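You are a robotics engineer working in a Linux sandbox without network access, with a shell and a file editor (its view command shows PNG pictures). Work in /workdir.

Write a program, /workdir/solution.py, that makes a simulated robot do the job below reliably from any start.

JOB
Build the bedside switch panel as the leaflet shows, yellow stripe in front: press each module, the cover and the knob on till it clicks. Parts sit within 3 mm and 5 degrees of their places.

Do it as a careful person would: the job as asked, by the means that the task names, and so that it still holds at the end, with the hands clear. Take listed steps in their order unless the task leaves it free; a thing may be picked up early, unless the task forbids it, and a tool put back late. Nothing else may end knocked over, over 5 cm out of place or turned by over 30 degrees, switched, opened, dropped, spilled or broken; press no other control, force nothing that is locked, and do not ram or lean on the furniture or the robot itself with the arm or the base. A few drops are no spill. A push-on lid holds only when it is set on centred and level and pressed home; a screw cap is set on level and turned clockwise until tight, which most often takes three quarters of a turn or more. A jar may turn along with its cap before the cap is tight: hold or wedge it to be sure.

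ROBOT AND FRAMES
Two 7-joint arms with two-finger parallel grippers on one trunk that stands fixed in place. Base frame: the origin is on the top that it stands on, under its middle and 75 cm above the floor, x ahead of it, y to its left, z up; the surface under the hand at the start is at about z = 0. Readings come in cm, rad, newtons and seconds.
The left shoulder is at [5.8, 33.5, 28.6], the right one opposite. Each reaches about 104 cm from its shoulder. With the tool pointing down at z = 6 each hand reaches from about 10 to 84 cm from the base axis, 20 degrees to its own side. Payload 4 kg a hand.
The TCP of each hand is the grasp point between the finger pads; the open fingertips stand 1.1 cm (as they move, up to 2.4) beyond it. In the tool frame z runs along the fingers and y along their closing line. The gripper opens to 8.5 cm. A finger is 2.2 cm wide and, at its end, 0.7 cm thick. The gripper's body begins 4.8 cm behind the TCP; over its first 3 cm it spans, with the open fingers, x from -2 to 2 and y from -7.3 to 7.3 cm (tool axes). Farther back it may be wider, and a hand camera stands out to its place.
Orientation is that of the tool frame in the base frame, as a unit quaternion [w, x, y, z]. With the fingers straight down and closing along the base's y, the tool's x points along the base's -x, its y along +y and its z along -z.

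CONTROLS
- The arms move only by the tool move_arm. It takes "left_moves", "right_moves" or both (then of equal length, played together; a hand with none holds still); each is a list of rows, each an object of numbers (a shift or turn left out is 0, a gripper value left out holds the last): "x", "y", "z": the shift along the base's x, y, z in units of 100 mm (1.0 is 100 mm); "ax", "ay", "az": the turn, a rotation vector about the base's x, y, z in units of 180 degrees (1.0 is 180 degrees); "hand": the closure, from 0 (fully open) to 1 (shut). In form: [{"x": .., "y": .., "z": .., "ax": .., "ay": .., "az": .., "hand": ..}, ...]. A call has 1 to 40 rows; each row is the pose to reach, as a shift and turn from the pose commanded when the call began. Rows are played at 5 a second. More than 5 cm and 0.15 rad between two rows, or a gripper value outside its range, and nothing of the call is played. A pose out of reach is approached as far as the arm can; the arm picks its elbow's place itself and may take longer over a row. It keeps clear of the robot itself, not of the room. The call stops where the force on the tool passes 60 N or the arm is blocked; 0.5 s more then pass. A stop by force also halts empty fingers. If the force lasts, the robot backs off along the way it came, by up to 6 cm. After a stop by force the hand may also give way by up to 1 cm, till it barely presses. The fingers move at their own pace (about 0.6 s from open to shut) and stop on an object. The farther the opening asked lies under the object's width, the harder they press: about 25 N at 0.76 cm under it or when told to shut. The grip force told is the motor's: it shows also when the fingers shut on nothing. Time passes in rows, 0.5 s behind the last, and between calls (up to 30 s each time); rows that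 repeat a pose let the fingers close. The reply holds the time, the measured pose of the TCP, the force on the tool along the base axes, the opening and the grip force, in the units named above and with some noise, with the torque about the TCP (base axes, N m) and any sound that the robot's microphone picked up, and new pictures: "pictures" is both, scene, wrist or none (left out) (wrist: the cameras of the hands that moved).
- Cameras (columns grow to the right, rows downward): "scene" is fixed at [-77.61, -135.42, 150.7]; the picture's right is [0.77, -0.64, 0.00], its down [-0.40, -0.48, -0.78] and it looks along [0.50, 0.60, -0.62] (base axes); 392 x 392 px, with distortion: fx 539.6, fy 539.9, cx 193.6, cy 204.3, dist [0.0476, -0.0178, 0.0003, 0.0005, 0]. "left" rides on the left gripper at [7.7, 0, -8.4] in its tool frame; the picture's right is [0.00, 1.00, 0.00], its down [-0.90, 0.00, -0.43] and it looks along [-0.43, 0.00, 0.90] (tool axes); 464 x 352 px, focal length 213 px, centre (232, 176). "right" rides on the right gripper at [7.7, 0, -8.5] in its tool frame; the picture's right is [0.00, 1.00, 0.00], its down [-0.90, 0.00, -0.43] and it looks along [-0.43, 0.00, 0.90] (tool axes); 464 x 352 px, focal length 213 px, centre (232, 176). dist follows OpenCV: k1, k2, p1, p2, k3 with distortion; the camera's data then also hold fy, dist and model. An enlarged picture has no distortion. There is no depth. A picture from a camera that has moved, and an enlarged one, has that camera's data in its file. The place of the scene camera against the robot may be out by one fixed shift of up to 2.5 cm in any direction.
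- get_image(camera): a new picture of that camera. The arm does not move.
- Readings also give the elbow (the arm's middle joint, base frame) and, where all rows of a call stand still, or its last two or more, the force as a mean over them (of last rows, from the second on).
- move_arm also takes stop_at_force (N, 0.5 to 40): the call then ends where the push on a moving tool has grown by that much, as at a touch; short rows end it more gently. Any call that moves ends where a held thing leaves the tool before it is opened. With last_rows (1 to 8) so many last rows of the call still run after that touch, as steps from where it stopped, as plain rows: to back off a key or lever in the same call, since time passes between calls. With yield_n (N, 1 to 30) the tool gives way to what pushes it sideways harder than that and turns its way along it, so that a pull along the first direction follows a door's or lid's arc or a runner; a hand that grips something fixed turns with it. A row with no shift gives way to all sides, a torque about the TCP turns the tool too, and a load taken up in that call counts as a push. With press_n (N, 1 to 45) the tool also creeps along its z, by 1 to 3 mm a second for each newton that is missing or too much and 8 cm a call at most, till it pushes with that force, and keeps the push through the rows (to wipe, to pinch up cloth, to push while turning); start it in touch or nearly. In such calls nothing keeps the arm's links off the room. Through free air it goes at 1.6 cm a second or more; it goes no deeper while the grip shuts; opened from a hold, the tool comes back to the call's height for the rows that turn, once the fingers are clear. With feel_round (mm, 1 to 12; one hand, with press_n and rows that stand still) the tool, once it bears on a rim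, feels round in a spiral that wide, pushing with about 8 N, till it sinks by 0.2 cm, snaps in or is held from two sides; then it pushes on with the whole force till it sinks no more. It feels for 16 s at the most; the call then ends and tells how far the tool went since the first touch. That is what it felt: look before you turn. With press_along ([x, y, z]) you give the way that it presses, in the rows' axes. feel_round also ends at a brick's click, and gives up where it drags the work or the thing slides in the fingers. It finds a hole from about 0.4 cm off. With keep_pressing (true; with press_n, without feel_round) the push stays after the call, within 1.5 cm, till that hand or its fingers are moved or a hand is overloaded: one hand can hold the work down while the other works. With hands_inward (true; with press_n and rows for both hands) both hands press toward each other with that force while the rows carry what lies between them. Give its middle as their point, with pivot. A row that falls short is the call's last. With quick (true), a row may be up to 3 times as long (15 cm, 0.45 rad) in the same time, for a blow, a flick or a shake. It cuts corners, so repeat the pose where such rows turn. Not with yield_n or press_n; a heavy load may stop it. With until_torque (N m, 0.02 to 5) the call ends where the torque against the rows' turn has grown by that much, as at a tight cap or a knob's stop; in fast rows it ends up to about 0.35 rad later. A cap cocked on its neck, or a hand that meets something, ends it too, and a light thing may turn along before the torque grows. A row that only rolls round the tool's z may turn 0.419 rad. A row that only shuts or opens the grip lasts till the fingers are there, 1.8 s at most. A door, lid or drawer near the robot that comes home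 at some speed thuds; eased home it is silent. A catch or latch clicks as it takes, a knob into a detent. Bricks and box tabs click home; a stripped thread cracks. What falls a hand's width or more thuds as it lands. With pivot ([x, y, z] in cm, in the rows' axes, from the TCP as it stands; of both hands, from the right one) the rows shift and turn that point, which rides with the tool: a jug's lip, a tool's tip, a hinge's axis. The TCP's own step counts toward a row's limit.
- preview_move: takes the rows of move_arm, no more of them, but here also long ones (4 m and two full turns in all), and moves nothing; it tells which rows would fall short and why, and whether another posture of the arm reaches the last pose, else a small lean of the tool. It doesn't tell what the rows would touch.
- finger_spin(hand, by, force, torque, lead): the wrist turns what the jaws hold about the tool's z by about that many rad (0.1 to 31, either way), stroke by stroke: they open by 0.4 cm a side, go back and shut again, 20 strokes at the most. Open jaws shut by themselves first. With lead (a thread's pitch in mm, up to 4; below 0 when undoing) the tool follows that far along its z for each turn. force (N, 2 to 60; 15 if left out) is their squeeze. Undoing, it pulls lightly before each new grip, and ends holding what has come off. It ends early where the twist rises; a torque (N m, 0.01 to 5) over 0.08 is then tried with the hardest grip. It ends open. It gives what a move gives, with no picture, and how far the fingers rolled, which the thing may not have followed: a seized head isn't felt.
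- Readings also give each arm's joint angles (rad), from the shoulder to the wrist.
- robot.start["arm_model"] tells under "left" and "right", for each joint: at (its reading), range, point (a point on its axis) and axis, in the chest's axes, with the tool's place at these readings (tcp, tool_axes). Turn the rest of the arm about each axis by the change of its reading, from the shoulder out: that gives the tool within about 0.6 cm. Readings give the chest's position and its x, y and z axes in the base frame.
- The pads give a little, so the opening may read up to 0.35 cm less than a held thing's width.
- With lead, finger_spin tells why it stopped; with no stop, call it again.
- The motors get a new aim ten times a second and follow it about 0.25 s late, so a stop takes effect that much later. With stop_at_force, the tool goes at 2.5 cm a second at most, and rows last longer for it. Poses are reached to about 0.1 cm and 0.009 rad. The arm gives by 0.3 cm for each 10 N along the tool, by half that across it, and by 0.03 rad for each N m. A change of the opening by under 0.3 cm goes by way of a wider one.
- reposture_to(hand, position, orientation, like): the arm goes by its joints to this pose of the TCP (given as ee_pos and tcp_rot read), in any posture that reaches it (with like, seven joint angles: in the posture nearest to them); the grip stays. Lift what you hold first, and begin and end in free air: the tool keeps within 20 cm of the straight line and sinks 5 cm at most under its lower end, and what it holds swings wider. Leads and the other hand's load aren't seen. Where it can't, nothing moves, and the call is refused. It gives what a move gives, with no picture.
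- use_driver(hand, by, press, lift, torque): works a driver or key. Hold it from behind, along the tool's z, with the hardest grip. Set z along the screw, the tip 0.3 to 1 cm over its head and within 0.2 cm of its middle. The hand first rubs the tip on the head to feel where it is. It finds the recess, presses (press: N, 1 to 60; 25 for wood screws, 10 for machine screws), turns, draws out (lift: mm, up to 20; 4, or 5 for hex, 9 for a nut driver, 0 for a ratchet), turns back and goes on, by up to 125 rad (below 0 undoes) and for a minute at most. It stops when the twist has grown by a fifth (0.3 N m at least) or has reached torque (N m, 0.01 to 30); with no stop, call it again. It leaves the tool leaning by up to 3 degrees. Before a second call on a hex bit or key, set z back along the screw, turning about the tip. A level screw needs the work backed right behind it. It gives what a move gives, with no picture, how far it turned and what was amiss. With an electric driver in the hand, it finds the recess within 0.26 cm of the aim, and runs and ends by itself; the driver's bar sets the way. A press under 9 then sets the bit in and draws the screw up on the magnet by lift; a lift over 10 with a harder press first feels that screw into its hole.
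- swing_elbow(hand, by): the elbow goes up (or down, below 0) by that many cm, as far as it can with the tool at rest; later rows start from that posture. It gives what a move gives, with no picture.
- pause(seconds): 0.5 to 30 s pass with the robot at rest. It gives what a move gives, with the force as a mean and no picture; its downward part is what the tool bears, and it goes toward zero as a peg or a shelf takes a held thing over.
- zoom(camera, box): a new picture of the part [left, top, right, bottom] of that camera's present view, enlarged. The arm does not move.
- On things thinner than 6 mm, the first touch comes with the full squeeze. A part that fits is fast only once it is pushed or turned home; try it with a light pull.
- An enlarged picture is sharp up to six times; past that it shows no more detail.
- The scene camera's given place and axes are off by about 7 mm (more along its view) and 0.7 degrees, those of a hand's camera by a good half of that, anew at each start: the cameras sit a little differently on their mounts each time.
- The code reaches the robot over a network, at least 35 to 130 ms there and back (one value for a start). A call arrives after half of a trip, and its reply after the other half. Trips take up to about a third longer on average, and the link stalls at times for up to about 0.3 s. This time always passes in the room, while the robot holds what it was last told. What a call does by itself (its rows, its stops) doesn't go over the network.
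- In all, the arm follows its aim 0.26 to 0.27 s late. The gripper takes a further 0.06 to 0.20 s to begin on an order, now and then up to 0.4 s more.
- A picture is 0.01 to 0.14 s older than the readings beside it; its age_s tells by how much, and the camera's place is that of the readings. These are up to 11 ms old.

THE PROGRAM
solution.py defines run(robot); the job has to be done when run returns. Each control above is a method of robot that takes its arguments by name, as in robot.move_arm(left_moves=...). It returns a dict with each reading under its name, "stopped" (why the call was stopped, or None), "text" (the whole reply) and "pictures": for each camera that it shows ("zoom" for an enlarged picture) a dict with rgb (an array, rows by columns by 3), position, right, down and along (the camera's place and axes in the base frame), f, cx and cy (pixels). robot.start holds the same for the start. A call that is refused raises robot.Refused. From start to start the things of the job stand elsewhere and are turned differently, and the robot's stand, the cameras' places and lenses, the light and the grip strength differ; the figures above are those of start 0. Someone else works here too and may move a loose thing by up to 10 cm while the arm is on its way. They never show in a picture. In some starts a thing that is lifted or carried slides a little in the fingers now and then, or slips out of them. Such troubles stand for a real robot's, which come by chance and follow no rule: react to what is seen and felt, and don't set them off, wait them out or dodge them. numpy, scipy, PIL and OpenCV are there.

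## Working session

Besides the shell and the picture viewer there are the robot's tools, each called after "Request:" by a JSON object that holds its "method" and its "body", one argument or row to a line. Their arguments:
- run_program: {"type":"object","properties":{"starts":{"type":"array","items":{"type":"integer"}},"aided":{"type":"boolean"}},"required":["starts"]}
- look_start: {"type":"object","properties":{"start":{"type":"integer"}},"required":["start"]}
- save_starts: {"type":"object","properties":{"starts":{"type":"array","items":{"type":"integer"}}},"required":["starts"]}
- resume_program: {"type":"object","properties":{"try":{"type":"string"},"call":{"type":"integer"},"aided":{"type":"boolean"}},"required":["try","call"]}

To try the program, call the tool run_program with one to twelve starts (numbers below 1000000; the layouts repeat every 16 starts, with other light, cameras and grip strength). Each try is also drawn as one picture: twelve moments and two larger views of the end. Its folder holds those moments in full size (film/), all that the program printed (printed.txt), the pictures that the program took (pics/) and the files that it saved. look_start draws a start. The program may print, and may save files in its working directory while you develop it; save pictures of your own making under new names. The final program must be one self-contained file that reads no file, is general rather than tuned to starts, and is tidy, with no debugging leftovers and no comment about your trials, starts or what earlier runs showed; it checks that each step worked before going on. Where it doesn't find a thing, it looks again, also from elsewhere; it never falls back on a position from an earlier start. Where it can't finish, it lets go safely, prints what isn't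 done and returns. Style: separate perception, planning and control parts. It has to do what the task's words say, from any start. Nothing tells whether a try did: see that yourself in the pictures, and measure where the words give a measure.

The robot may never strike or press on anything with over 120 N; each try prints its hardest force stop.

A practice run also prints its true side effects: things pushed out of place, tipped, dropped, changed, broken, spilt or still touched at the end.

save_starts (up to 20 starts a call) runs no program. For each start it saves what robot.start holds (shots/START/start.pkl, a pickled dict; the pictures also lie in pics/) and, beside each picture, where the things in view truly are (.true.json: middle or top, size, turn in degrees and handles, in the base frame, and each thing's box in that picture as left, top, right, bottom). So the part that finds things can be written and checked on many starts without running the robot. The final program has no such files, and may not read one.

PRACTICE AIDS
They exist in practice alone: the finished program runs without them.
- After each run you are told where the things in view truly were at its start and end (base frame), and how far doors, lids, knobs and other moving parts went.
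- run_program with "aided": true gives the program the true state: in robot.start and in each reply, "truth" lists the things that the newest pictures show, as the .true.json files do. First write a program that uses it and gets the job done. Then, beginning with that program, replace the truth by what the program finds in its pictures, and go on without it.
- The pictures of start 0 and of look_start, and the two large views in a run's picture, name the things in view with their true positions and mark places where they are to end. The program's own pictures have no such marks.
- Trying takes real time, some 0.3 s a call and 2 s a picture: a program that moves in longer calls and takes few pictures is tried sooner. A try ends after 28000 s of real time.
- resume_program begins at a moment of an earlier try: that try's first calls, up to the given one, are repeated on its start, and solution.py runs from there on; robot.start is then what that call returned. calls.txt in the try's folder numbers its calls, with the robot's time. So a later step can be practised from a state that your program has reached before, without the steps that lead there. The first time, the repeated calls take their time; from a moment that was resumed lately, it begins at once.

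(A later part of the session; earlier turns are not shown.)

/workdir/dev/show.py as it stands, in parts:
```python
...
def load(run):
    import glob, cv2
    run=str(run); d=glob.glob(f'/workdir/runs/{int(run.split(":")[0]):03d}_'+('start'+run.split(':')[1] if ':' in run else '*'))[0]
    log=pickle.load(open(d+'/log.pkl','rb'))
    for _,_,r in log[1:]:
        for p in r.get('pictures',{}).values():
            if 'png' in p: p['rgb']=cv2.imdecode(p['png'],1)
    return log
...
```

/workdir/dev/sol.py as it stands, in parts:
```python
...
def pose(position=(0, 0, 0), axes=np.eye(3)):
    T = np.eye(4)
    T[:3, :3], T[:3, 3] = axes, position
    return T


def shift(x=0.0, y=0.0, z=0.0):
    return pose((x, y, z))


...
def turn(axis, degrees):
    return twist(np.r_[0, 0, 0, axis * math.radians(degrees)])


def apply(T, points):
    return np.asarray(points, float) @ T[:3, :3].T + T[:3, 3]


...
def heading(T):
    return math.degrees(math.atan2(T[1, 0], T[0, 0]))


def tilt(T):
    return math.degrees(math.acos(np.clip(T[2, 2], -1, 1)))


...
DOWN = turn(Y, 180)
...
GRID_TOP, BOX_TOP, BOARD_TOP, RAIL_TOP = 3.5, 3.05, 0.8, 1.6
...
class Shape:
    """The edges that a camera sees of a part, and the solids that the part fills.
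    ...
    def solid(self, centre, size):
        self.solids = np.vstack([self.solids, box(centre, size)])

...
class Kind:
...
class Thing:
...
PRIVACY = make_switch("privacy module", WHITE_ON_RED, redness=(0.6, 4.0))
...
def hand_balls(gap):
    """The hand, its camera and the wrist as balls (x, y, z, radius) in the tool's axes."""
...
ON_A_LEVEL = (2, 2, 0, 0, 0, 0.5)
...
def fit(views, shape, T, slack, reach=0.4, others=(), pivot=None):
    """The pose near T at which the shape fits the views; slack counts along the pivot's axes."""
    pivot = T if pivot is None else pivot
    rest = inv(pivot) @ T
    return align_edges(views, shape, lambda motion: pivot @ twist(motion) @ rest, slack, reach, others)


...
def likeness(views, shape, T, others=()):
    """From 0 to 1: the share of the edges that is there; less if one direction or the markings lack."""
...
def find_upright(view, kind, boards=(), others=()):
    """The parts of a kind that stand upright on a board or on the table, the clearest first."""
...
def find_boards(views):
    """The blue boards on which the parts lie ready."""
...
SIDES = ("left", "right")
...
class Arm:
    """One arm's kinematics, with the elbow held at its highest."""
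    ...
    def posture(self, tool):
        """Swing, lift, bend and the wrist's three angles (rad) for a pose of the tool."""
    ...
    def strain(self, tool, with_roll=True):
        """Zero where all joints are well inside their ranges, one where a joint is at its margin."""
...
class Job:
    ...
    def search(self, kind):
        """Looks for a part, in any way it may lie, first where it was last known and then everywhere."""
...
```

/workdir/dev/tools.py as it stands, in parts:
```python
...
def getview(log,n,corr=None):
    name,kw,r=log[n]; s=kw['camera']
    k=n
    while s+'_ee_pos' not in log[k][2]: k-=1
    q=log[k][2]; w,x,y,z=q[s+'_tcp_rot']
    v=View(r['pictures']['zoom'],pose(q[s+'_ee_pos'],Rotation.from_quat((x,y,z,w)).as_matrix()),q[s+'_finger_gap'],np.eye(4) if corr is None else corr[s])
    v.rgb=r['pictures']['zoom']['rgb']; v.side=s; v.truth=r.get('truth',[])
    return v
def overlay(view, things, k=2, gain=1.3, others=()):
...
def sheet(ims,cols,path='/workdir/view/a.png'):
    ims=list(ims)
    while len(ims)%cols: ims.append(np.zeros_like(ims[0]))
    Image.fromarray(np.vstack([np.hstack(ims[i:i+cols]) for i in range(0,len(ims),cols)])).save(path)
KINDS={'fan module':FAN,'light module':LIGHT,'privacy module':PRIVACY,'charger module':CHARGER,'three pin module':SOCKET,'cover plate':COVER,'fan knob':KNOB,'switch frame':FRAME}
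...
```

```bash
cd /workdir/dev && export OMP_NUM_THREADS=1 && cat > t3.py <<'E'
from tools import *
import json,re
o=json.load(open('/workdir/runs/013_start6/map.json'))
st=pickle.load(open('/workdir/shots/6/start.pkl','rb')) if 0 else None
import pickle
st=pickle.load(open('/workdir/shots/6/start.pkl','rb'))
arms={s:Arm(st,s) for s in SIDES}
print(arms['left'].shoulder,arms['left'].upper,arms['left'].fore,arms['left'].hand)
for side,gap,yaw,lean,y,z,t,_ in o:
    m=re.search(r'\(row (\d+): ([^;]*); short by ([\d.]+) cm',t)
    sg=arms[side].sign; R = turn(Z, yaw) @ turn(Y, lean) @ DOWN
    if m and int(m[1])>3 and 'meet' in m[2]:
        x=27-0.5*(int(m[1])-4)+float(m[3]); T=pose((x,-sg*y,z))@R
        b=hand_balls(gap); c=apply(T,b[:,:3]); sh=arms[SIDES[side=='left']].shoulder
        d=norm(c[:,:2]-sh[:2],axis=1)-b[:,3]; k=d.argmin()
        print(side[0],gap,yaw,lean,y,z,f'x={x:.1f} d={d[k]:.1f}',b[k],c[k],m[2][-9:])
    elif m and y==37 and 'joint 4' in m[2] and z==4 and lean==0: print('   J4',side,yaw,y,z,arms[side].strain(pose((29,-sg*y,z))@R),arms[side].posture(pose((29,-sg*y,z))@R)[2])
E
python3 t3.py
```

```text
[ 6.01 33.   28.58] 42.08444962215854 31.43211733243562 30.950006462034874
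l 5.5 90 0 26 4 x=16.3 d=7.1 [ 0.    4.35 -6.3   2.1 ] [ 11.95 -26.    10.3 ] ot's body
l 5.5 90 0 26 11 x=16.2 d=7.0 [ 0.    4.35 -6.3   2.1 ] [ 11.85 -26.    17.3 ] other arm
l 5.5 90 0 32 4 x=18.6 d=6.2 [ 0.    4.35 -6.3   2.1 ] [ 14.25 -32.    10.3 ] ot's body
l 5.5 90 0 32 11 x=18.6 d=6.2 [ 0.    4.35 -6.3   2.1 ] [ 14.25 -32.    17.3 ] ot's body
l 5.5 90 0 37 4 x=18.0 d=6.5 [ 0.    4.35 -6.3   2.1 ] [ 13.65 -37.    10.3 ] ot's body
l 5.5 270 0 26 4 x=14.2 d=5.9 [ 0.   -4.35 -6.3   2.1 ] [  9.85 -26.    10.3 ] other arm
l 5.5 270 0 26 11 x=13.4 d=5.5 [  0.    0.  -14.    4.7] [ 13.4 -26.   25. ] other arm
l 5.5 270 0 32 4 x=18.6 d=6.2 [ 0.   -4.35 -6.3   2.1 ] [ 14.25 -32.    10.3 ] ot's body
l 5.5 270 0 32 11 x=18.6 d=6.2 [ 0.   -4.35 -6.3   2.1 ] [ 14.25 -32.    17.3 ] ot's body
l 5.5 270 0 37 4 x=18.0 d=6.5 [ 0.   -4.35 -6.3   2.1 ] [ 13.65 -37.    10.3 ] ot's body
r 5.5 90 0 26 4 x=14.2 d=5.9 [ 0.    4.35 -6.3   2.1 ] [ 9.85 26.   10.3 ] other arm
r 5.5 90 0 26 11 x=13.4 d=5.5 [  0.    0.  -14.    4.7] [13.4 26.  25. ] other arm
r 5.5 90 0 32 4 x=18.6 d=6.2 [ 0.    4.35 -6.3   2.1 ] [14.25 32.   10.3 ] ot's body
r 5.5 90 0 32 11 x=18.6 d=6.2 [ 0.    4.35 -6.3   2.1 ] [14.25 32.   17.3 ] ot's body
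   J4 right 90 37 4 2.666666666666667 0.0
r 5.5 270 0 26 4 x=16.2 d=7.0 [ 0.   -4.35 -6.3   2.1 ] [11.85 26.   10.3 ] ot's body
r 5.5 270 0 26 11 x=16.1 d=7.0 [ 0.   -4.35 -6.3   2.1 ] [11.75 26.   17.3 ] other arm
r 5.5 270 0 32 4 x=18.6 d=6.2 [ 0.   -4.35 -6.3   2.1 ] [14.25 32.   10.3 ] ot's body
r 5.5 270 0 32 11 x=18.6 d=6.2 [ 0.   -4.35 -6.3   2.1 ] [14.25 32.   17.3 ] ot's body
r 5.5 270 0 37 4 x=18.0 d=6.5 [ 0.   -4.35 -6.3   2.1 ] [13.65 37.   10.3 ] ot's body
r 5.5 180 0 26 4 x=14.4 d=6.2 [  0.    0.  -14.    4.7] [14.4 26.  18. ] other arm
r 5.5 180 0 26 11 x=14.0 d=5.9 [  0.    0.  -14.    4.7] [14. 26. 25.] other arm
r 5.5 180 0 32 4 x=17.1 d=6.4 [  0.    0.  -14.    4.7] [17.1 32.  18. ] ot's body
r 5.5 180 0 32 11 x=17.2 d=6.5 [  0.    0.  -14.    4.7] [17.2 32.  25. ] other arm
r 5.5 180 0 37 4 x=16.7 d=6.7 [  0.    0.  -14.    4.7] [16.7 37.  18. ] ot's body
r 5.5 0 0 26 4 x=17.9 d=5.2 [  7.7   0.  -10.    3. ] [10.2 26.  14. ] ot's body
r 5.5 0 0 32 4 x=21.5 d=4.9 [  7.7   0.  -10.    3. ] [13.8 32.  14. ] ot's body
r 5.5 0 0 32 11 x=21.0 d=4.4 [  7.7   0.  -10.    3. ] [13.3 32.  21. ] ot's body
r 5.5 90 12 18 4 x=12.9 d=6.3 [  0.    0.  -31.    4.7] [12.9  24.45 34.32] other arm
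r 5.5 90 12 26 4 x=16.5 d=5.8 [  0.    0.  -31.    4.7] [16.5  32.45 34.32] other arm
r 5.5 90 12 26 11 x=16.7 d=6.0 [  0.    0.  -31.    4.7] [16.7  32.45 41.32] other arm
r 5.5 270 12 26 4 x=14.9 d=6.0 [  7.7   0.  -10.    3. ] [14.9  31.45 15.38] ot's body
r 5.5 270 12 26 11 x=15.5 d=6.6 [  7.7   0.  -10.    3. ] [15.5  31.45 22.38] other arm
r 5.5 270 12 32 4 x=18.4 d=6.3 [ 0.   -4.35 -6.3   2.1 ] [14.05 30.69 10.16] ot's body
r 5.5 270 12 32 11 x=18.4 d=6.3 [ 0.   -4.35 -6.3   2.1 ] [14.05 30.69 17.16] ot's body
r 5.5 270 12 37 4 x=18.5 d=6.5 [ 0.   -4.35 -6.3   2.1 ] [14.15 35.69 10.16] ot's body
r 5.5 270 12 37 11 x=18.5 d=6.5 [ 0.   -4.35 -6.3   2.1 ] [14.15 35.69 17.16] ot's body
r 5.5 90 -12 26 4 x=12.0 d=6.0 [-1.1  3.5  2.   0. ] [ 8.5  27.49  2.27] ot's body
r 5.5 90 -12 26 11 x=12.0 d=6.0 [-1.1  3.5  2.   0. ] [ 8.5  27.49  9.27] ot's body
r 5.5 90 -12 32 4 x=18.4 d=6.3 [ 0.    4.35 -6.3   2.1 ] [14.05 30.69 10.16] ot's body
r 5.5 90 -12 32 11 x=18.4 d=6.3 [ 0.    4.35 -6.3   2.1 ] [14.05 30.69 17.16] ot's body
r 5.5 90 -12 37 4 x=18.5 d=6.5 [ 0.    4.35 -6.3   2.1 ] [14.15 35.69 10.16] ot's body
r 5.5 90 -12 37 11 x=18.5 d=6.5 [ 0.    4.35 -6.3   2.1 ] [14.15 35.69 17.16] ot's body
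r 5.5 270 -12 18 4 x=12.5 d=5.4 [  7.7   0.  -10.    3. ] [12.5  27.61 12.18] ot's body
r 5.5 270 -12 18 11 x=13.9 d=6.6 [  7.7   0.  -10.    3. ] [13.9  27.61 19.18] other arm
r 5.5 270 -12 26 4 x=16.4 d=5.7 [  0.    0.  -31.    4.7] [16.4  32.45 34.32] ot's body
r 5.5 270 -12 26 11 x=16.4 d=5.7 [  0.    0.  -31.    4.7] [16.4  32.45 41.32] other arm
r 5.5 135 0 26 4 x=14.4 d=6.2 [  0.    0.  -14.    4.7] [14.4 26.  18. ] other arm
r 5.5 135 0 26 11 x=14.9 d=6.6 [  0.    0.  -14.    4.7] [14.9 26.  25. ] other arm
r 5.5 135 0 32 4 x=16.6 d=5.9 [  0.    0.  -14.    4.7] [16.6 32.  18. ] ot's body
r 5.5 135 0 32 11 x=16.6 d=5.9 [  0.    0.  -14.    4.7] [16.6 32.  25. ] other arm
r 5.5 135 0 37 4 x=17.5 d=6.4 [ 0.    4.35 -6.3   2.1 ] [14.42 33.92 10.3 ] ot's body
r 5.5 225 0 26 4 x=16.4 d=6.2 [ 0.   -4.35 -6.3   2.1 ] [13.32 29.08 10.3 ] ot's body
r 5.5 225 0 26 11 x=16.4 d=6.2 [ 0.   -4.35 -6.3   2.1 ] [13.32 29.08 17.3 ] ot's body
r 5.5 225 0 32 4 x=16.8 d=5.9 [ 0.   -4.35 -6.3   2.1 ] [13.72 35.08 10.3 ] ot's body
r 5.5 225 0 32 11 x=16.8 d=5.9 [ 0.   -4.35 -6.3   2.1 ] [13.72 35.08 17.3 ] other arm
r 5.5 225 0 37 4 x=16.6 d=6.6 [  0.    0.  -14.    4.7] [16.6 37.  18. ] ot's body
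r 8.5 90 0 26 4 x=14.3 d=5.5 [ 0.    5.25 -6.3   2.1 ] [ 9.05 26.   10.3 ] other arm
r 8.5 90 0 26 11 x=13.4 d=5.2 [ 0.    5.25 -6.3   2.1 ] [ 8.15 26.   17.3 ] other arm
r 8.5 90 0 32 4 x=19.2 d=5.9 [ 0.    5.25 -6.3   2.1 ] [13.95 32.   10.3 ] ot's body
r 8.5 90 0 32 11 x=19.2 d=5.9 [ 0.    5.25 -6.3   2.1 ] [13.95 32.   17.3 ] ot's body
   J4 right 90 37 4 2.666666666666667 0.0
r 8.5 270 0 26 4 x=16.2 d=6.5 [ 0.   -5.25 -6.3   2.1 ] [10.95 26.   10.3 ] ot's body
r 8.5 270 0 26 11 x=16.1 d=6.4 [ 0.   -5.25 -6.3   2.1 ] [10.85 26.   17.3 ] other arm
r 8.5 270 0 32 4 x=19.2 d=5.9 [ 0.   -5.25 -6.3   2.1 ] [13.95 32.   10.3 ] ot's body
r 8.5 270 0 32 11 x=19.2 d=5.9 [ 0.   -5.25 -6.3   2.1 ] [13.95 32.   17.3 ] ot's body
r 8.5 270 0 37 4 x=18.6 d=6.3 [ 0.   -5.25 -6.3   2.1 ] [13.35 37.   10.3 ] ot's body
r 3.6 90 0 26 4 x=14.0 d=5.9 [  0.    0.  -14.    4.7] [14. 26. 18.] other arm
r 3.6 90 0 26 11 x=13.3 d=5.4 [  0.    0.  -14.    4.7] [13.3 26.  25. ] other arm
r 3.6 90 0 32 4 x=18.5 d=6.7 [ 0.    3.78 -6.3   2.1 ] [14.72 32.   10.3 ] ot's body
r 3.6 90 0 32 11 x=18.5 d=6.7 [ 0.    3.78 -6.3   2.1 ] [14.72 32.   17.3 ] ot's body
r 3.6 90 0 37 4 x=17.9 d=6.9 [ 0.    3.78 -6.3   2.1 ] [14.12 37.   10.3 ] other arm
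r 3.6 270 0 26 4 x=16.4 d=7.4 [  7.7   0.  -10.    3. ] [16.4 33.7 14. ] ot's body
r 3.6 270 0 26 11 x=16.2 d=7.2 [  7.7   0.  -10.    3. ] [16.2 33.7 21. ] other arm
r 3.6 270 0 32 4 x=18.6 d=6.8 [ 0.   -3.78 -6.3   2.1 ] [14.82 32.   10.3 ] ot's body
r 3.6 270 0 32 11 x=18.6 d=6.8 [ 0.   -3.78 -6.3   2.1 ] [14.82 32.   17.3 ] ot's body
r 3.6 270 0 37 4 x=18.0 d=7.0 [ 0.   -3.78 -6.3   2.1 ] [14.22 37.   10.3 ] ot's body
```

```bash
cd /workdir/dev && export OMP_NUM_THREADS=1 && cat > t2.py <<'E'
from tools import *
log=show.load('12:6')
last=None
for n,(name,kw,r) in enumerate(log):
    f=[(t['centre'],t['yaw']) for t in r.get('truth',[]) if t['name']=='switch frame']
    if f and f!=last: print(n,name,f); last=f
E
python3 t2.py; python3 show.py 12:6 99 118 | cut -c1-200; cat > t3.py <<'E'
from tools import *
import pickle
log=show.load('12:6'); corr=pickle.load(open('corr_12_6.pkl','rb'))
v=getview(log,84,corr); 
print(find_upright(v,PRIVACY)[0].pose, [ (t.score,heading(t.pose)) for t in find_upright(v,PRIVACY)])
T=shift(26.14,31.91,.8)
sheet([overlay(v,[Thing(PRIVACY,T@turn(Z,90))]),overlay(getview(log,190,corr),[Thing(PRIVACY,T@turn(Z,90))])],2)
print([likeness([v],PRIVACY.shape,fit([v],PRIVACY.shape,T@turn(Z,a),ON_A_LEVEL)) for a in (90,-90)])
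E
python3 t3.py
```

```text
0 start [([21.0, 0.0, 1.8], -90.0)]
106 move_arm [([21.2, -2.5, 1.8], -87.0)]
252 move_arm [([21.3, -2.5, 1.8], -87.0)]
99 zoom left f 464.8 
100 move_ l 16  231.3 [15.8, 27.15, 7.54] F [-0.1, -0.8, -0.7] gap 4.52 32.1  
101 zoom left f 213.0 
102 zoom left f 562.8 
103 move_ l 4  232.9 [15.89, 26.98, 6.43] F [-0.3, -0.7, -0.6] gap 4.52 31.7  
104 move_ l 22 {'stop_at_force': 3} 236.3 [15.9, 26.85, 4.58] F [0.2, 0.7, 0.6] gap 4.52 31.8  stopped in row 14 (left hand): the force on the tool changed by as muc
105 move_ l 1  237.8 [15.9, 26.85, 4.58] F [-0.1, 0.6, -0.4] gap 5.47 0.0  
106 move_ l 7  239.8 [15.98, 20.74, 7.93] F [-0.5, 0.3, -0.1] gap 5.47 0.1  
107 move_ l 23  245.2 [15.56, 29.57, 27.95] F [0.9, 0.4, 0.9] gap 8.5 0.1  
108 zoom left f 597.8 
109 move_ l 21  256.2 [16.2, 23.04, 9.82] F [-0.4, 0.8, -0.4] gap 5.52 0.0  
110 zoom left f 1184.4 
111 move_ l 4  257.7 [16.1, 26.29, 6.78] F [-1.2, 0.1, 1.0] gap 5.52 0.0  
112 move_ l 11 {'stop_at_force': 5} 260.5 [16.03, 28.03, 5.01] F [0.2, -0.3, -0.5] gap 5.52 0.0  
113 zoom left f 830.5 
114 move_ l 1  262.3 [16.03, 28.03, 5.04] F [0.0, 0.3, 0.5] gap 4.49 31.6  
115 move_ l 17  266.3 [21.13, -4.87, 10.35] F [-0.5, -0.8, -0.4] gap 4.49 31.7  
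116 zoom left f 213.0 
117 zoom left f 493.9 
118 move_ l 7  268.6 [21.3, -5.16, 10.5] F [-0.3, -0.6, -0.2] gap 4.49 31.4  
[[-0.    1.    0.   26.12]
 [-1.   -0.    0.   31.91]
 [ 0.    0.    1.    0.  ]
 [ 0.    0.    0.    1.  ]] [(np.float64(1.0), -90.1031677951334)]
[np.float64(1.0), np.float64(0.9791666666666666)]
```

View /workdir/view/a.png

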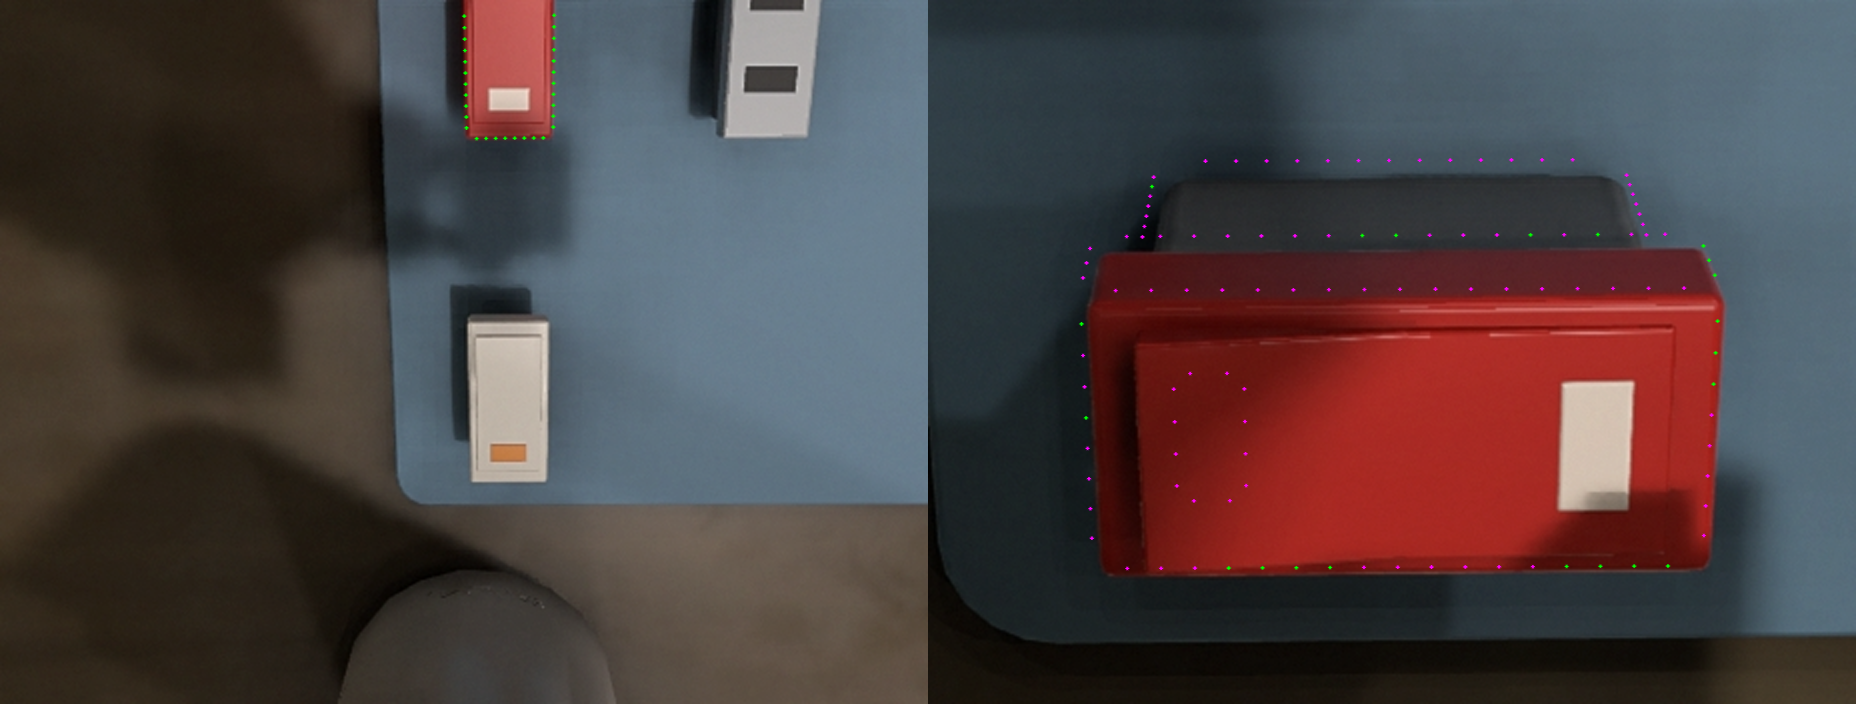

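```bash
cd /workdir/dev && export OMP_NUM_THREADS=1 && cat > t_slide.py <<'E'
from tools import *
import sys
for run in sys.argv[1:]:
    log=show.load(run); print('==',run)
    ref={}
    for n,(name,kw,r) in enumerate(log):
        for s in SIDES:
            if s+'_ee_pos' not in r or 'truth' not in r: continue
            if r[s+'_grip_force']<15 or r[s+'_finger_gap']<1.5:
                if s in ref and r[s+'_grip_force']>15: print(n,'  LOST',ref[s][0],'tcp',r[s+'_ee_pos'],'picked at',ref[s][3],'call',ref[s][4], r['time_s']-ref[s][5])
                ref.pop(s,None); continue
            w,x,y,z=r[s+'_tcp_rot']; T=pose(r[s+'_ee_pos'],Rotation.from_quat((x,y,z,w)).as_matrix())
            c=[(norm(np.array(t['centre'])-T[:3,3]),t) for t in r['truth'] if t['name'] in KINDS]
            if not c: continue
            d,t=min(c,key=lambda a:a[0])
            if d>6: continue
            p=apply(inv(T),t['centre'])
            if s not in ref: ref[s]=(t['name'],p,t['tilt'],r[s+'_ee_pos'],n,r['time_s'])
            elif norm(p-ref[s][1])>0.2 and abs(r[s+'_wrist_force'][2])<3 and not r.get('heard'):
                print(n,t['name'],'moved in hand',p-ref[s][1],'tilt',ref[s][2],'->',t['tilt'],'tcp',r[s+'_ee_pos'],'lean',round(180-tilt(T))); ref[s]=(t['name'],p,t['tilt'])+ref[s][3:]
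E
python3 t_slide.py 9:0 10:0 10:6 10:10 10:12 11:0 11:6 12:6 12:12 12:0 2>&1 | cut -c1-200 | head -70
```

```text
== 9:0
47   LOST fan module tcp [24.7, 6.22, 11.42] picked at [21.96, 21.98, 5.6] call 46 3.0
== 10:0
140   LOST three pin module tcp [24.56, -6.98, 12.0] picked at [21.99, -21.85, 5.61] call 139 2.7000000000000455
180 cover plate moved in hand [-0.01  0.12  0.29] tilt 0 -> 6 tcp [24.65, -0.17, 7.23] lean 1
== 10:6
== 10:10
== 10:12
39   LOST switch frame tcp [21.65, 1.23, 5.92] picked at [19.75, -0.91, 4.43] call 36 7.0
== 11:0
== 11:6
== 12:6
== 12:12
56   LOST fan module tcp [21.73, 18.52, 10.96] picked at [21.64, 19.97, 5.47] call 55 2.0
== 12:0
92   LOST light module tcp [23.92, 7.02, 10.93] picked at [21.94, 31.32, 5.41] call 91 2.8000000000000114
348 light module moved in hand [ 0.08 -0.    0.5 ] tilt 85 -> 84 tcp [21.52, 18.32, 6.59] lean 0
397 light module moved in hand [0.16 0.01 0.85] tilt 86 -> 83 tcp [21.76, 18.28, 6.63] lean 0
452 light module moved in hand [0.01 0.09 0.73] tilt 86 -> 74 tcp [21.66, 18.1, 6.46] lean 0
664   LOST light module tcp [21.56, 18.05, 5.55] picked at [21.46, 18.31, 3.74] call 660 4.300000000000182
1038   LOST light module tcp [21.67, 18.32, 6.54] picked at [21.75, 18.58, 3.67] call 1037 2.699999999999818
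1056 light module moved in hand [ 0.05 -0.01  1.09] tilt 86 -> 71 tcp [21.46, 18.19, 6.42] lean 0
```

```bash
cd /workdir/dev && export OMP_NUM_THREADS=1 && cat > offline.py <<'E'
from tools import *
import pickle, json, glob
class FakeRobot:
    Refused=KeyError
    def __init__(s,start): s.start=start
def board(c,size,yaw):
    shape=Shape(1); shape.solid((0,0,BOARD_TOP/2),(*size,BOARD_TOP))
    return Thing(Kind('board',shape,(*size,BOARD_TOP)),shift(c[0],c[1])@turn(Z,yaw))
def true_list(S):
    out={}
    for f in glob.glob(f'/workdir/shots/{S}/pics/*.true.json'):
        d=json.load(open(f)); d=d if isinstance(d,list) else d.get('things',d.get('truth'))
        for t in d: out[(t['name'],tuple(t.get('centre',t.get('top',()))))]=t
    return list(out.values())
if __name__=='__main__':
    for S in (0,6):
        for t in true_list(S):
            if t['name'] in KINDS or 'board' in t['name']: print(S,{k:v for k,v in t.items() if k!='box'})
E
python3 offline.py | cut -c1-200; ls ../shots; cat t_plan.py
```

```text
0 {'name': 'switch frame', 'centre': [24.6, -0.2, 1.8], 'size': [24.4, 9.4, 3.5], 'yaw': -91.0, 'tilt': 0, 'foot_top_z': [0.0, 3.5]}
0 {'name': 'fan module', 'centre': [22.0, 22.0, 3.0], 'size': [4.4, 4.5, 4.3], 'yaw': -90.0, 'tilt': 0, 'foot_top_z': [0.8, 5.1]}
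0 {'name': 'light module', 'centre': [31.0, 19.0, 2.6], 'size': [2.2, 4.5, 3.6], 'yaw': -90.0, 'tilt': 0, 'foot_top_z': [0.8, 4.4]}
0 {'name': 'light module', 'centre': [22.0, 32.0, 2.6], 'size': [2.2, 4.5, 3.6], 'yaw': -90.0, 'tilt': 0, 'foot_top_z': [0.8, 4.4]}
0 {'name': 'privacy module', 'centre': [29.3, 31.0, 2.6], 'size': [2.2, 4.5, 3.6], 'yaw': -52.0, 'tilt': 0, 'foot_top_z': [0.8, 4.4]}
0 {'name': 'charger module', 'centre': [29.5, 24.6, 2.5], 'size': [2.2, 4.5, 3.3], 'yaw': 158.0, 'tilt': 0, 'foot_top_z': [0.8, 4.1]}
0 {'name': 'three pin module', 'centre': [22.0, -22.0, 2.5], 'size': [4.4, 4.5, 3.3], 'yaw': -90.0, 'tilt': 0, 'foot_top_z': [0.8, 4.1]}
0 {'name': 'fan knob', 'centre': [22.0, -32.0, 1.6], 'size': [2.6, 2.6, 1.6], 'yaw': -90.0, 'tilt': 0, 'foot_top_z': [0.8, 2.4]}
0 {'name': 'cover plate', 'centre': [31.0, -27.0, 2.1], 'size': [21.6, 5.9, 1.0], 'yaw': -90.0, 'tilt': 0, 'foot_top_z': [1.6, 2.6]}
6 {'name': 'switch frame', 'centre': [21.0, 0.0, 1.8], 'size': [24.4, 9.4, 3.5], 'yaw': -90.0, 'tilt': 0, 'foot_top_z': [0.0, 3.5]}
6 {'name': 'fan module', 'centre': [17.0, 22.0, 3.0], 'size': [4.4, 4.5, 4.3], 'yaw': -90.0, 'tilt': 0, 'foot_top_z': [0.8, 5.1]}
6 {'name': 'light module', 'centre': [26.0, 19.0, 2.6], 'size': [2.2, 4.5, 3.6], 'yaw': -90.0, 'tilt': 0, 'foot_top_z': [0.8, 4.4]}
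6 {'name': 'light module', 'centre': [17.0, 32.0, 2.6], 'size': [2.2, 4.5, 3.6], 'yaw': -90.0, 'tilt': 0, 'foot_top_z': [0.8, 4.4]}
6 {'name': 'privacy module', 'centre': [26.0, 32.0, 2.6], 'size': [2.2, 4.5, 3.6], 'yaw': -90.0, 'tilt': 0, 'foot_top_z': [0.8, 4.4]}
6 {'name': 'charger module', 'centre': [26.0, 25.5, 2.5], 'size': [2.2, 4.5, 3.3], 'yaw': -90.0, 'tilt': 0, 'foot_top_z': [0.8, 4.1]}
6 {'name': 'fan knob', 'centre': [17.0, -32.0, 1.6], 'size': [2.6, 2.6, 1.6], 'yaw': -90.0, 'tilt': 0, 'foot_top_z': [0.8, 2.4]}
6 {'name': 'cover plate', 'centre': [26.0, -27.0, 2.1], 'size': [21.6, 5.9, 1.0], 'yaw': -90.0, 'tilt': 0, 'foot_top_z': [1.6, 2.6]}
6 {'name': 'module board', 'centre': [21.5, 25.5, 0.4], 'size': [20.0, 17.0, 0.8], 'yaw': -90.0, 'tilt': 0, 'foot_top_z': [0.0, 0.8]}
0
1
10
102
11
12
13
14
15
16
2
215
3
37
4
4460
5
6
7
77773
8
9
import sys; sys.path.insert(0,'dev')
from sol import *
import pickle, json, glob, time
np.set_printoptions(precision=2,suppress=True,linewidth=170)
st=pickle.load(open('shots/0/start.pkl','rb'))
a=Arm(st,'left'); print(a.shoulder,a.upper,a.fore,a.hand)
T=pose([24.57,3.26,11.62],Rotation.from_quat([-0.7,0.714,0,-0.001]).as_matrix()); print(a.posture(T),a.elbow(T),'real',[0.953, 0.391, -0.072, 2.098, 0.042, 0.654, 0.539])
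b=Arm(st,'right'); T=pose([30.02,-29.93,31.89])@DOWN; print(b.posture(T),b.elbow(T),'real',[-0.065, -0.15, -0.155, 1.955, -0.024, 1.335, 3.06])
print(angle(a.sweep(T,T,3.0,False)[-1],T))
```

```bash
cd /workdir/dev && export OMP_NUM_THREADS=1 && cat > t2.py <<'E'
from offline import *
for run in ('12:0','12:6','12:12','10:10'):
    log=show.load(run); zs=[n for n,(name,kw,r) in enumerate(log) if name=='zoom']
    for b in find_boards([getview(log,n) for n in zs[:2]]): print(run,b.pose[:2,3],heading(b.pose),np.array(b.kind.size))
    print([(t['name'],t['centre'],t['size']) for n in zs[:12] for t in log[n][2]['truth'] if 'board' in t['name'] or 'rail' in t['name']][:3])
for S in range(16):
    L=true_list(S); print(S,[(t['name'][:5],t['centre'][:2],t['yaw']) for t in L if t['name'] in KINDS])
E
python3 t2.py | cut -c1-330
```

```text
12:0 [ 26.83 -26.5 ] 90.0 [23.67 17.    0.8 ]
12:0 [26.83 25.5 ] 90.0 [20.33 17.67  0.8 ]
[('cover board', [26.5, -27.0, 0.8], [23.0, 17.0, 1.6]), ('module board', [26.5, 25.5, 0.4], [20.0, 17.0, 0.8]), ('module board', [26.5, 25.5, 0.4], [20.0, 17.0, 0.8])]
12:6 [ 21.37 -26.32] 88.49256896972656 [24.73 17.28  0.8 ]
12:6 [21.33 25.33] 90.0 [19.33 17.33  0.8 ]
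[('cover board', [21.5, -27.0, 0.8], [23.0, 17.0, 1.6]), ('module board', [21.5, 25.5, 0.4], [20.0, 17.0, 0.8]), ('module board', [21.5, 25.5, 0.4], [20.0, 17.0, 0.8])]
12:12 [ 27.3  -25.65] 1.1017019748687744 [17.68 23.97  0.8 ]
12:12 [26.5  25.67] 0.0 [18.33 20.    0.8 ]
[('cover board', [27.2, -25.7, 0.8], [23.0, 17.0, 1.6]), ('module board', [26.5, 25.5, 0.4], [20.0, 17.0, 0.8]), ('cover board', [27.2, -25.7, 0.8], [23.0, 17.0, 1.6])]
10:10 [ 27.   -26.67] 0.0 [17.33 23.33  0.8 ]
10:10 [27.17 25.83] 90.0 [20.33 17.    0.8 ]
[('cover board', [26.5, -27.0, 0.8], [23.0, 17.0, 1.6]), ('module board', [26.5, 25.5, 0.4], [20.0, 17.0, 0.8]), ('module board', [26.5, 25.5, 0.4], [20.0, 17.0, 0.8])]
0 [('switc', [24.6, -0.2], -91.0), ('fan m', [22.0, 22.0], -90.0), ('light', [31.0, 19.0], -90.0), ('light', [22.0, 32.0], -90.0), ('priva', [29.3, 31.0], -52.0), ('charg', [29.5, 24.6], 158.0), ('three', [22.0, -22.0], -90.0), ('fan k', [22.0, -32.0], -90.0), ('cover', [31.0, -27.0], -90.0)]
1 [('switc', [19.2, 8.8], -85.0), ('fan m', [18.1, 32.9], -166.0), ('light', [26.0, 29.0], -90.0), ('light', [17.0, 42.0], -90.0), ('priva', [26.0, 42.0], -90.0), ('charg', [26.0, 35.5], -90.0), ('three', [17.0, -12.0], -90.0), ('fan k', [17.0, -22.0], -90.0), ('cover', [26.0, -17.0], -90.0)]
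2 [('switc', [24.7, -0.3], -93.0), ('fan m', [22.0, 22.0], -90.0), ('light', [31.0, 19.0], -90.0), ('light', [22.4, 31.0], -147.0), ('priva', [31.0, 32.0], -90.0), ('charg', [31.8, 25.4], 149.0), ('three', [22.0, -22.0], -90.0), ('fan k', [22.0, -32.0], -90.0), ('cover', [31.0, -27.0], -90.0)]
3 [('switc', [23.7, 5.6], -164.0), ('fan m', [22.0, 32.0], -90.0), ('light', [31.0, 29.0], -90.0), ('light', [22.0, 42.0], -90.0), ('priva', [29.5, 41.2], -63.0), ('charg', [31.0, 35.5], -90.0), ('three', [22.0, -12.0], -90.0), ('fan k', [22.0, -22.0], -90.0), ('cover', [31.0, -17.0], -90.0)]
4 [('switc', [20.7, -5.8], -91.0), ('fan m', [17.0, 17.0], -90.0), ('light', [25.1, 15.7], 12.0), ('light', [17.0, 27.0], -90.0), ('priva', [26.0, 27.0], -90.0), ('charg', [24.5, 22.0], 137.0), ('three', [17.5, -26.8], -88.0), ('fan k', [17.9, -36.8], -88.0), ('cover', [26.7, -31.5], -88.0)]
5 [('switc', [23.9, -5.5], 180.0), ('fan m', [17.0, 17.0], -90.0), ('light', [25.8, 15.9], -90.0), ('light', [17.0, 27.0], -90.0), ('priva', [26.0, 27.0], -90.0), ('charg', [24.7, 21.0], -45.0), ('three', [17.6, -26.4], -88.0), ('fan k', [17.9, -36.4], -88.0), ('cover', [26.8, -31.2], -88.0)]
6 [('switc', [21.0, 0.0], -90.0), ('fan m', [17.0, 22.0], -90.0), ('light', [26.0, 19.0], -90.0), ('light', [17.0, 32.0], -90.0), ('priva', [26.0, 32.0], -90.0), ('charg', [26.0, 25.5], -90.0), ('fan k', [17.0, -32.0], -90.0), ('cover', [26.0, -27.0], -90.0)]
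7 [('switc', [24.5, -10.7], -91.0), ('fan m', [23.1, 14.0], -80.0), ('light', [31.0, 9.0], -90.0), ('light', [21.2, 21.4], -178.0), ('priva', [30.0, 22.5], -49.0), ('charg', [29.7, 14.9], -62.0), ('three', [22.0, -32.0], -90.0), ('fan k', [22.0, -42.0], -90.0), ('cover', [31.0, -37.0], -90.0)]
8 [('switc', [21.6, -1.9], -172.0), ('fan m', [23.3, 28.7], -163.0), ('light', [31.0, 24.0], -90.0), ('light', [21.6, 35.6], 23.0), ('priva', [29.3, 37.8], -157.0), ('charg', [29.8, 29.2], 34.0), ('three', [22.0, -17.0], -90.0), ('fan k', [22.0, -27.0], -90.0), ('cover', [31.0, -22.0], -90.0)]
9 [('switc', [27.0, 4.0], 10.0), ('fan m', [23.3, 25.9], -176.0), ('light', [31.0, 24.0], -90.0), ('light', [22.0, 37.0], -90.0), ('priva', [31.0, 37.0], -90.0), ('charg', [31.0, 30.5], -90.0), ('three', [22.0, -17.0], -90.0), ('fan k', [22.0, -27.0], -90.0), ('cover', [31.0, -22.0], -90.0)]
10 [('switc', [12.6, 1.0], -87.0), ('fan m', [22.0, 22.0], -90.0), ('light', [31.0, 19.0], -90.0), ('light', [20.8, 30.4], 163.0), ('priva', [31.0, 32.0], -90.0), ('charg', [30.3, 26.9], 121.0), ('fan k', [22.0, -32.0], -90.0), ('cover', [31.0, -27.0], -90.0)]
11 [('switc', [18.9, 8.9], 176.0), ('fan m', [22.0, 32.0], -90.0), ('light', [31.0, 29.0], -90.0), ('light', [22.0, 42.0], -90.0), ('priva', [29.2, 41.8], -69.0), ('charg', [31.0, 35.5], -90.0), ('three', [22.0, -12.0], -90.0), ('fan k', [22.0, -22.0], -90.0), ('cover', [31.0, -17.0], -90.0)]
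12 [('switc', [19.8, -1.0], 4.0), ('fan m', [21.7, 20.1], 106.0), ('light', [29.6, 20.6], 32.0), ('light', [22.0, 32.0], -90.0), ('priva', [31.0, 32.0], -90.0), ('charg', [31.0, 25.5], -90.0), ('three', [22.6, -20.8], -89.0), ('fan k', [22.8, -30.7], -89.0), ('cover', [31.7, -25.6], -89.0)]
13 [('switc', [20.1, -1.5], -88.0), ('fan m', [17.0, 22.0], -90.0), ('light', [26.0, 19.0], -90.0), ('light', [17.0, 32.0], -90.0), ('priva', [26.0, 32.0], -90.0), ('charg', [26.0, 25.5], -90.0), ('fan k', [17.0, -32.0], -90.0), ('cover', [26.0, -27.0], -90.0)]
14 [('switc', [21.0, 10.0], -90.0), ('fan m', [17.0, 32.0], -90.0), ('light', [26.0, 29.0], -90.0), ('light', [17.0, 42.0], -90.0), ('priva', [26.0, 42.0], -90.0), ('charg', [26.0, 35.5], -90.0), ('three', [17.0, -12.0], -90.0), ('fan k', [17.0, -22.0], -90.0), ('cover', [26.0, -17.0], -90.0)]
15 [('switc', [14.4, -5.9], 92.0), ('fan m', [23.7, 17.4], -150.0), ('light', [31.0, 14.0], -90.0), ('light', [22.0, 27.0], -90.0), ('priva', [31.0, 27.0], -90.0), ('charg', [30.1, 21.5], 26.0), ('three', [22.0, -27.0], -90.0), ('fan k', [22.0, -37.0], -90.0), ('cover', [31.0, -32.0], -90.0)]
```

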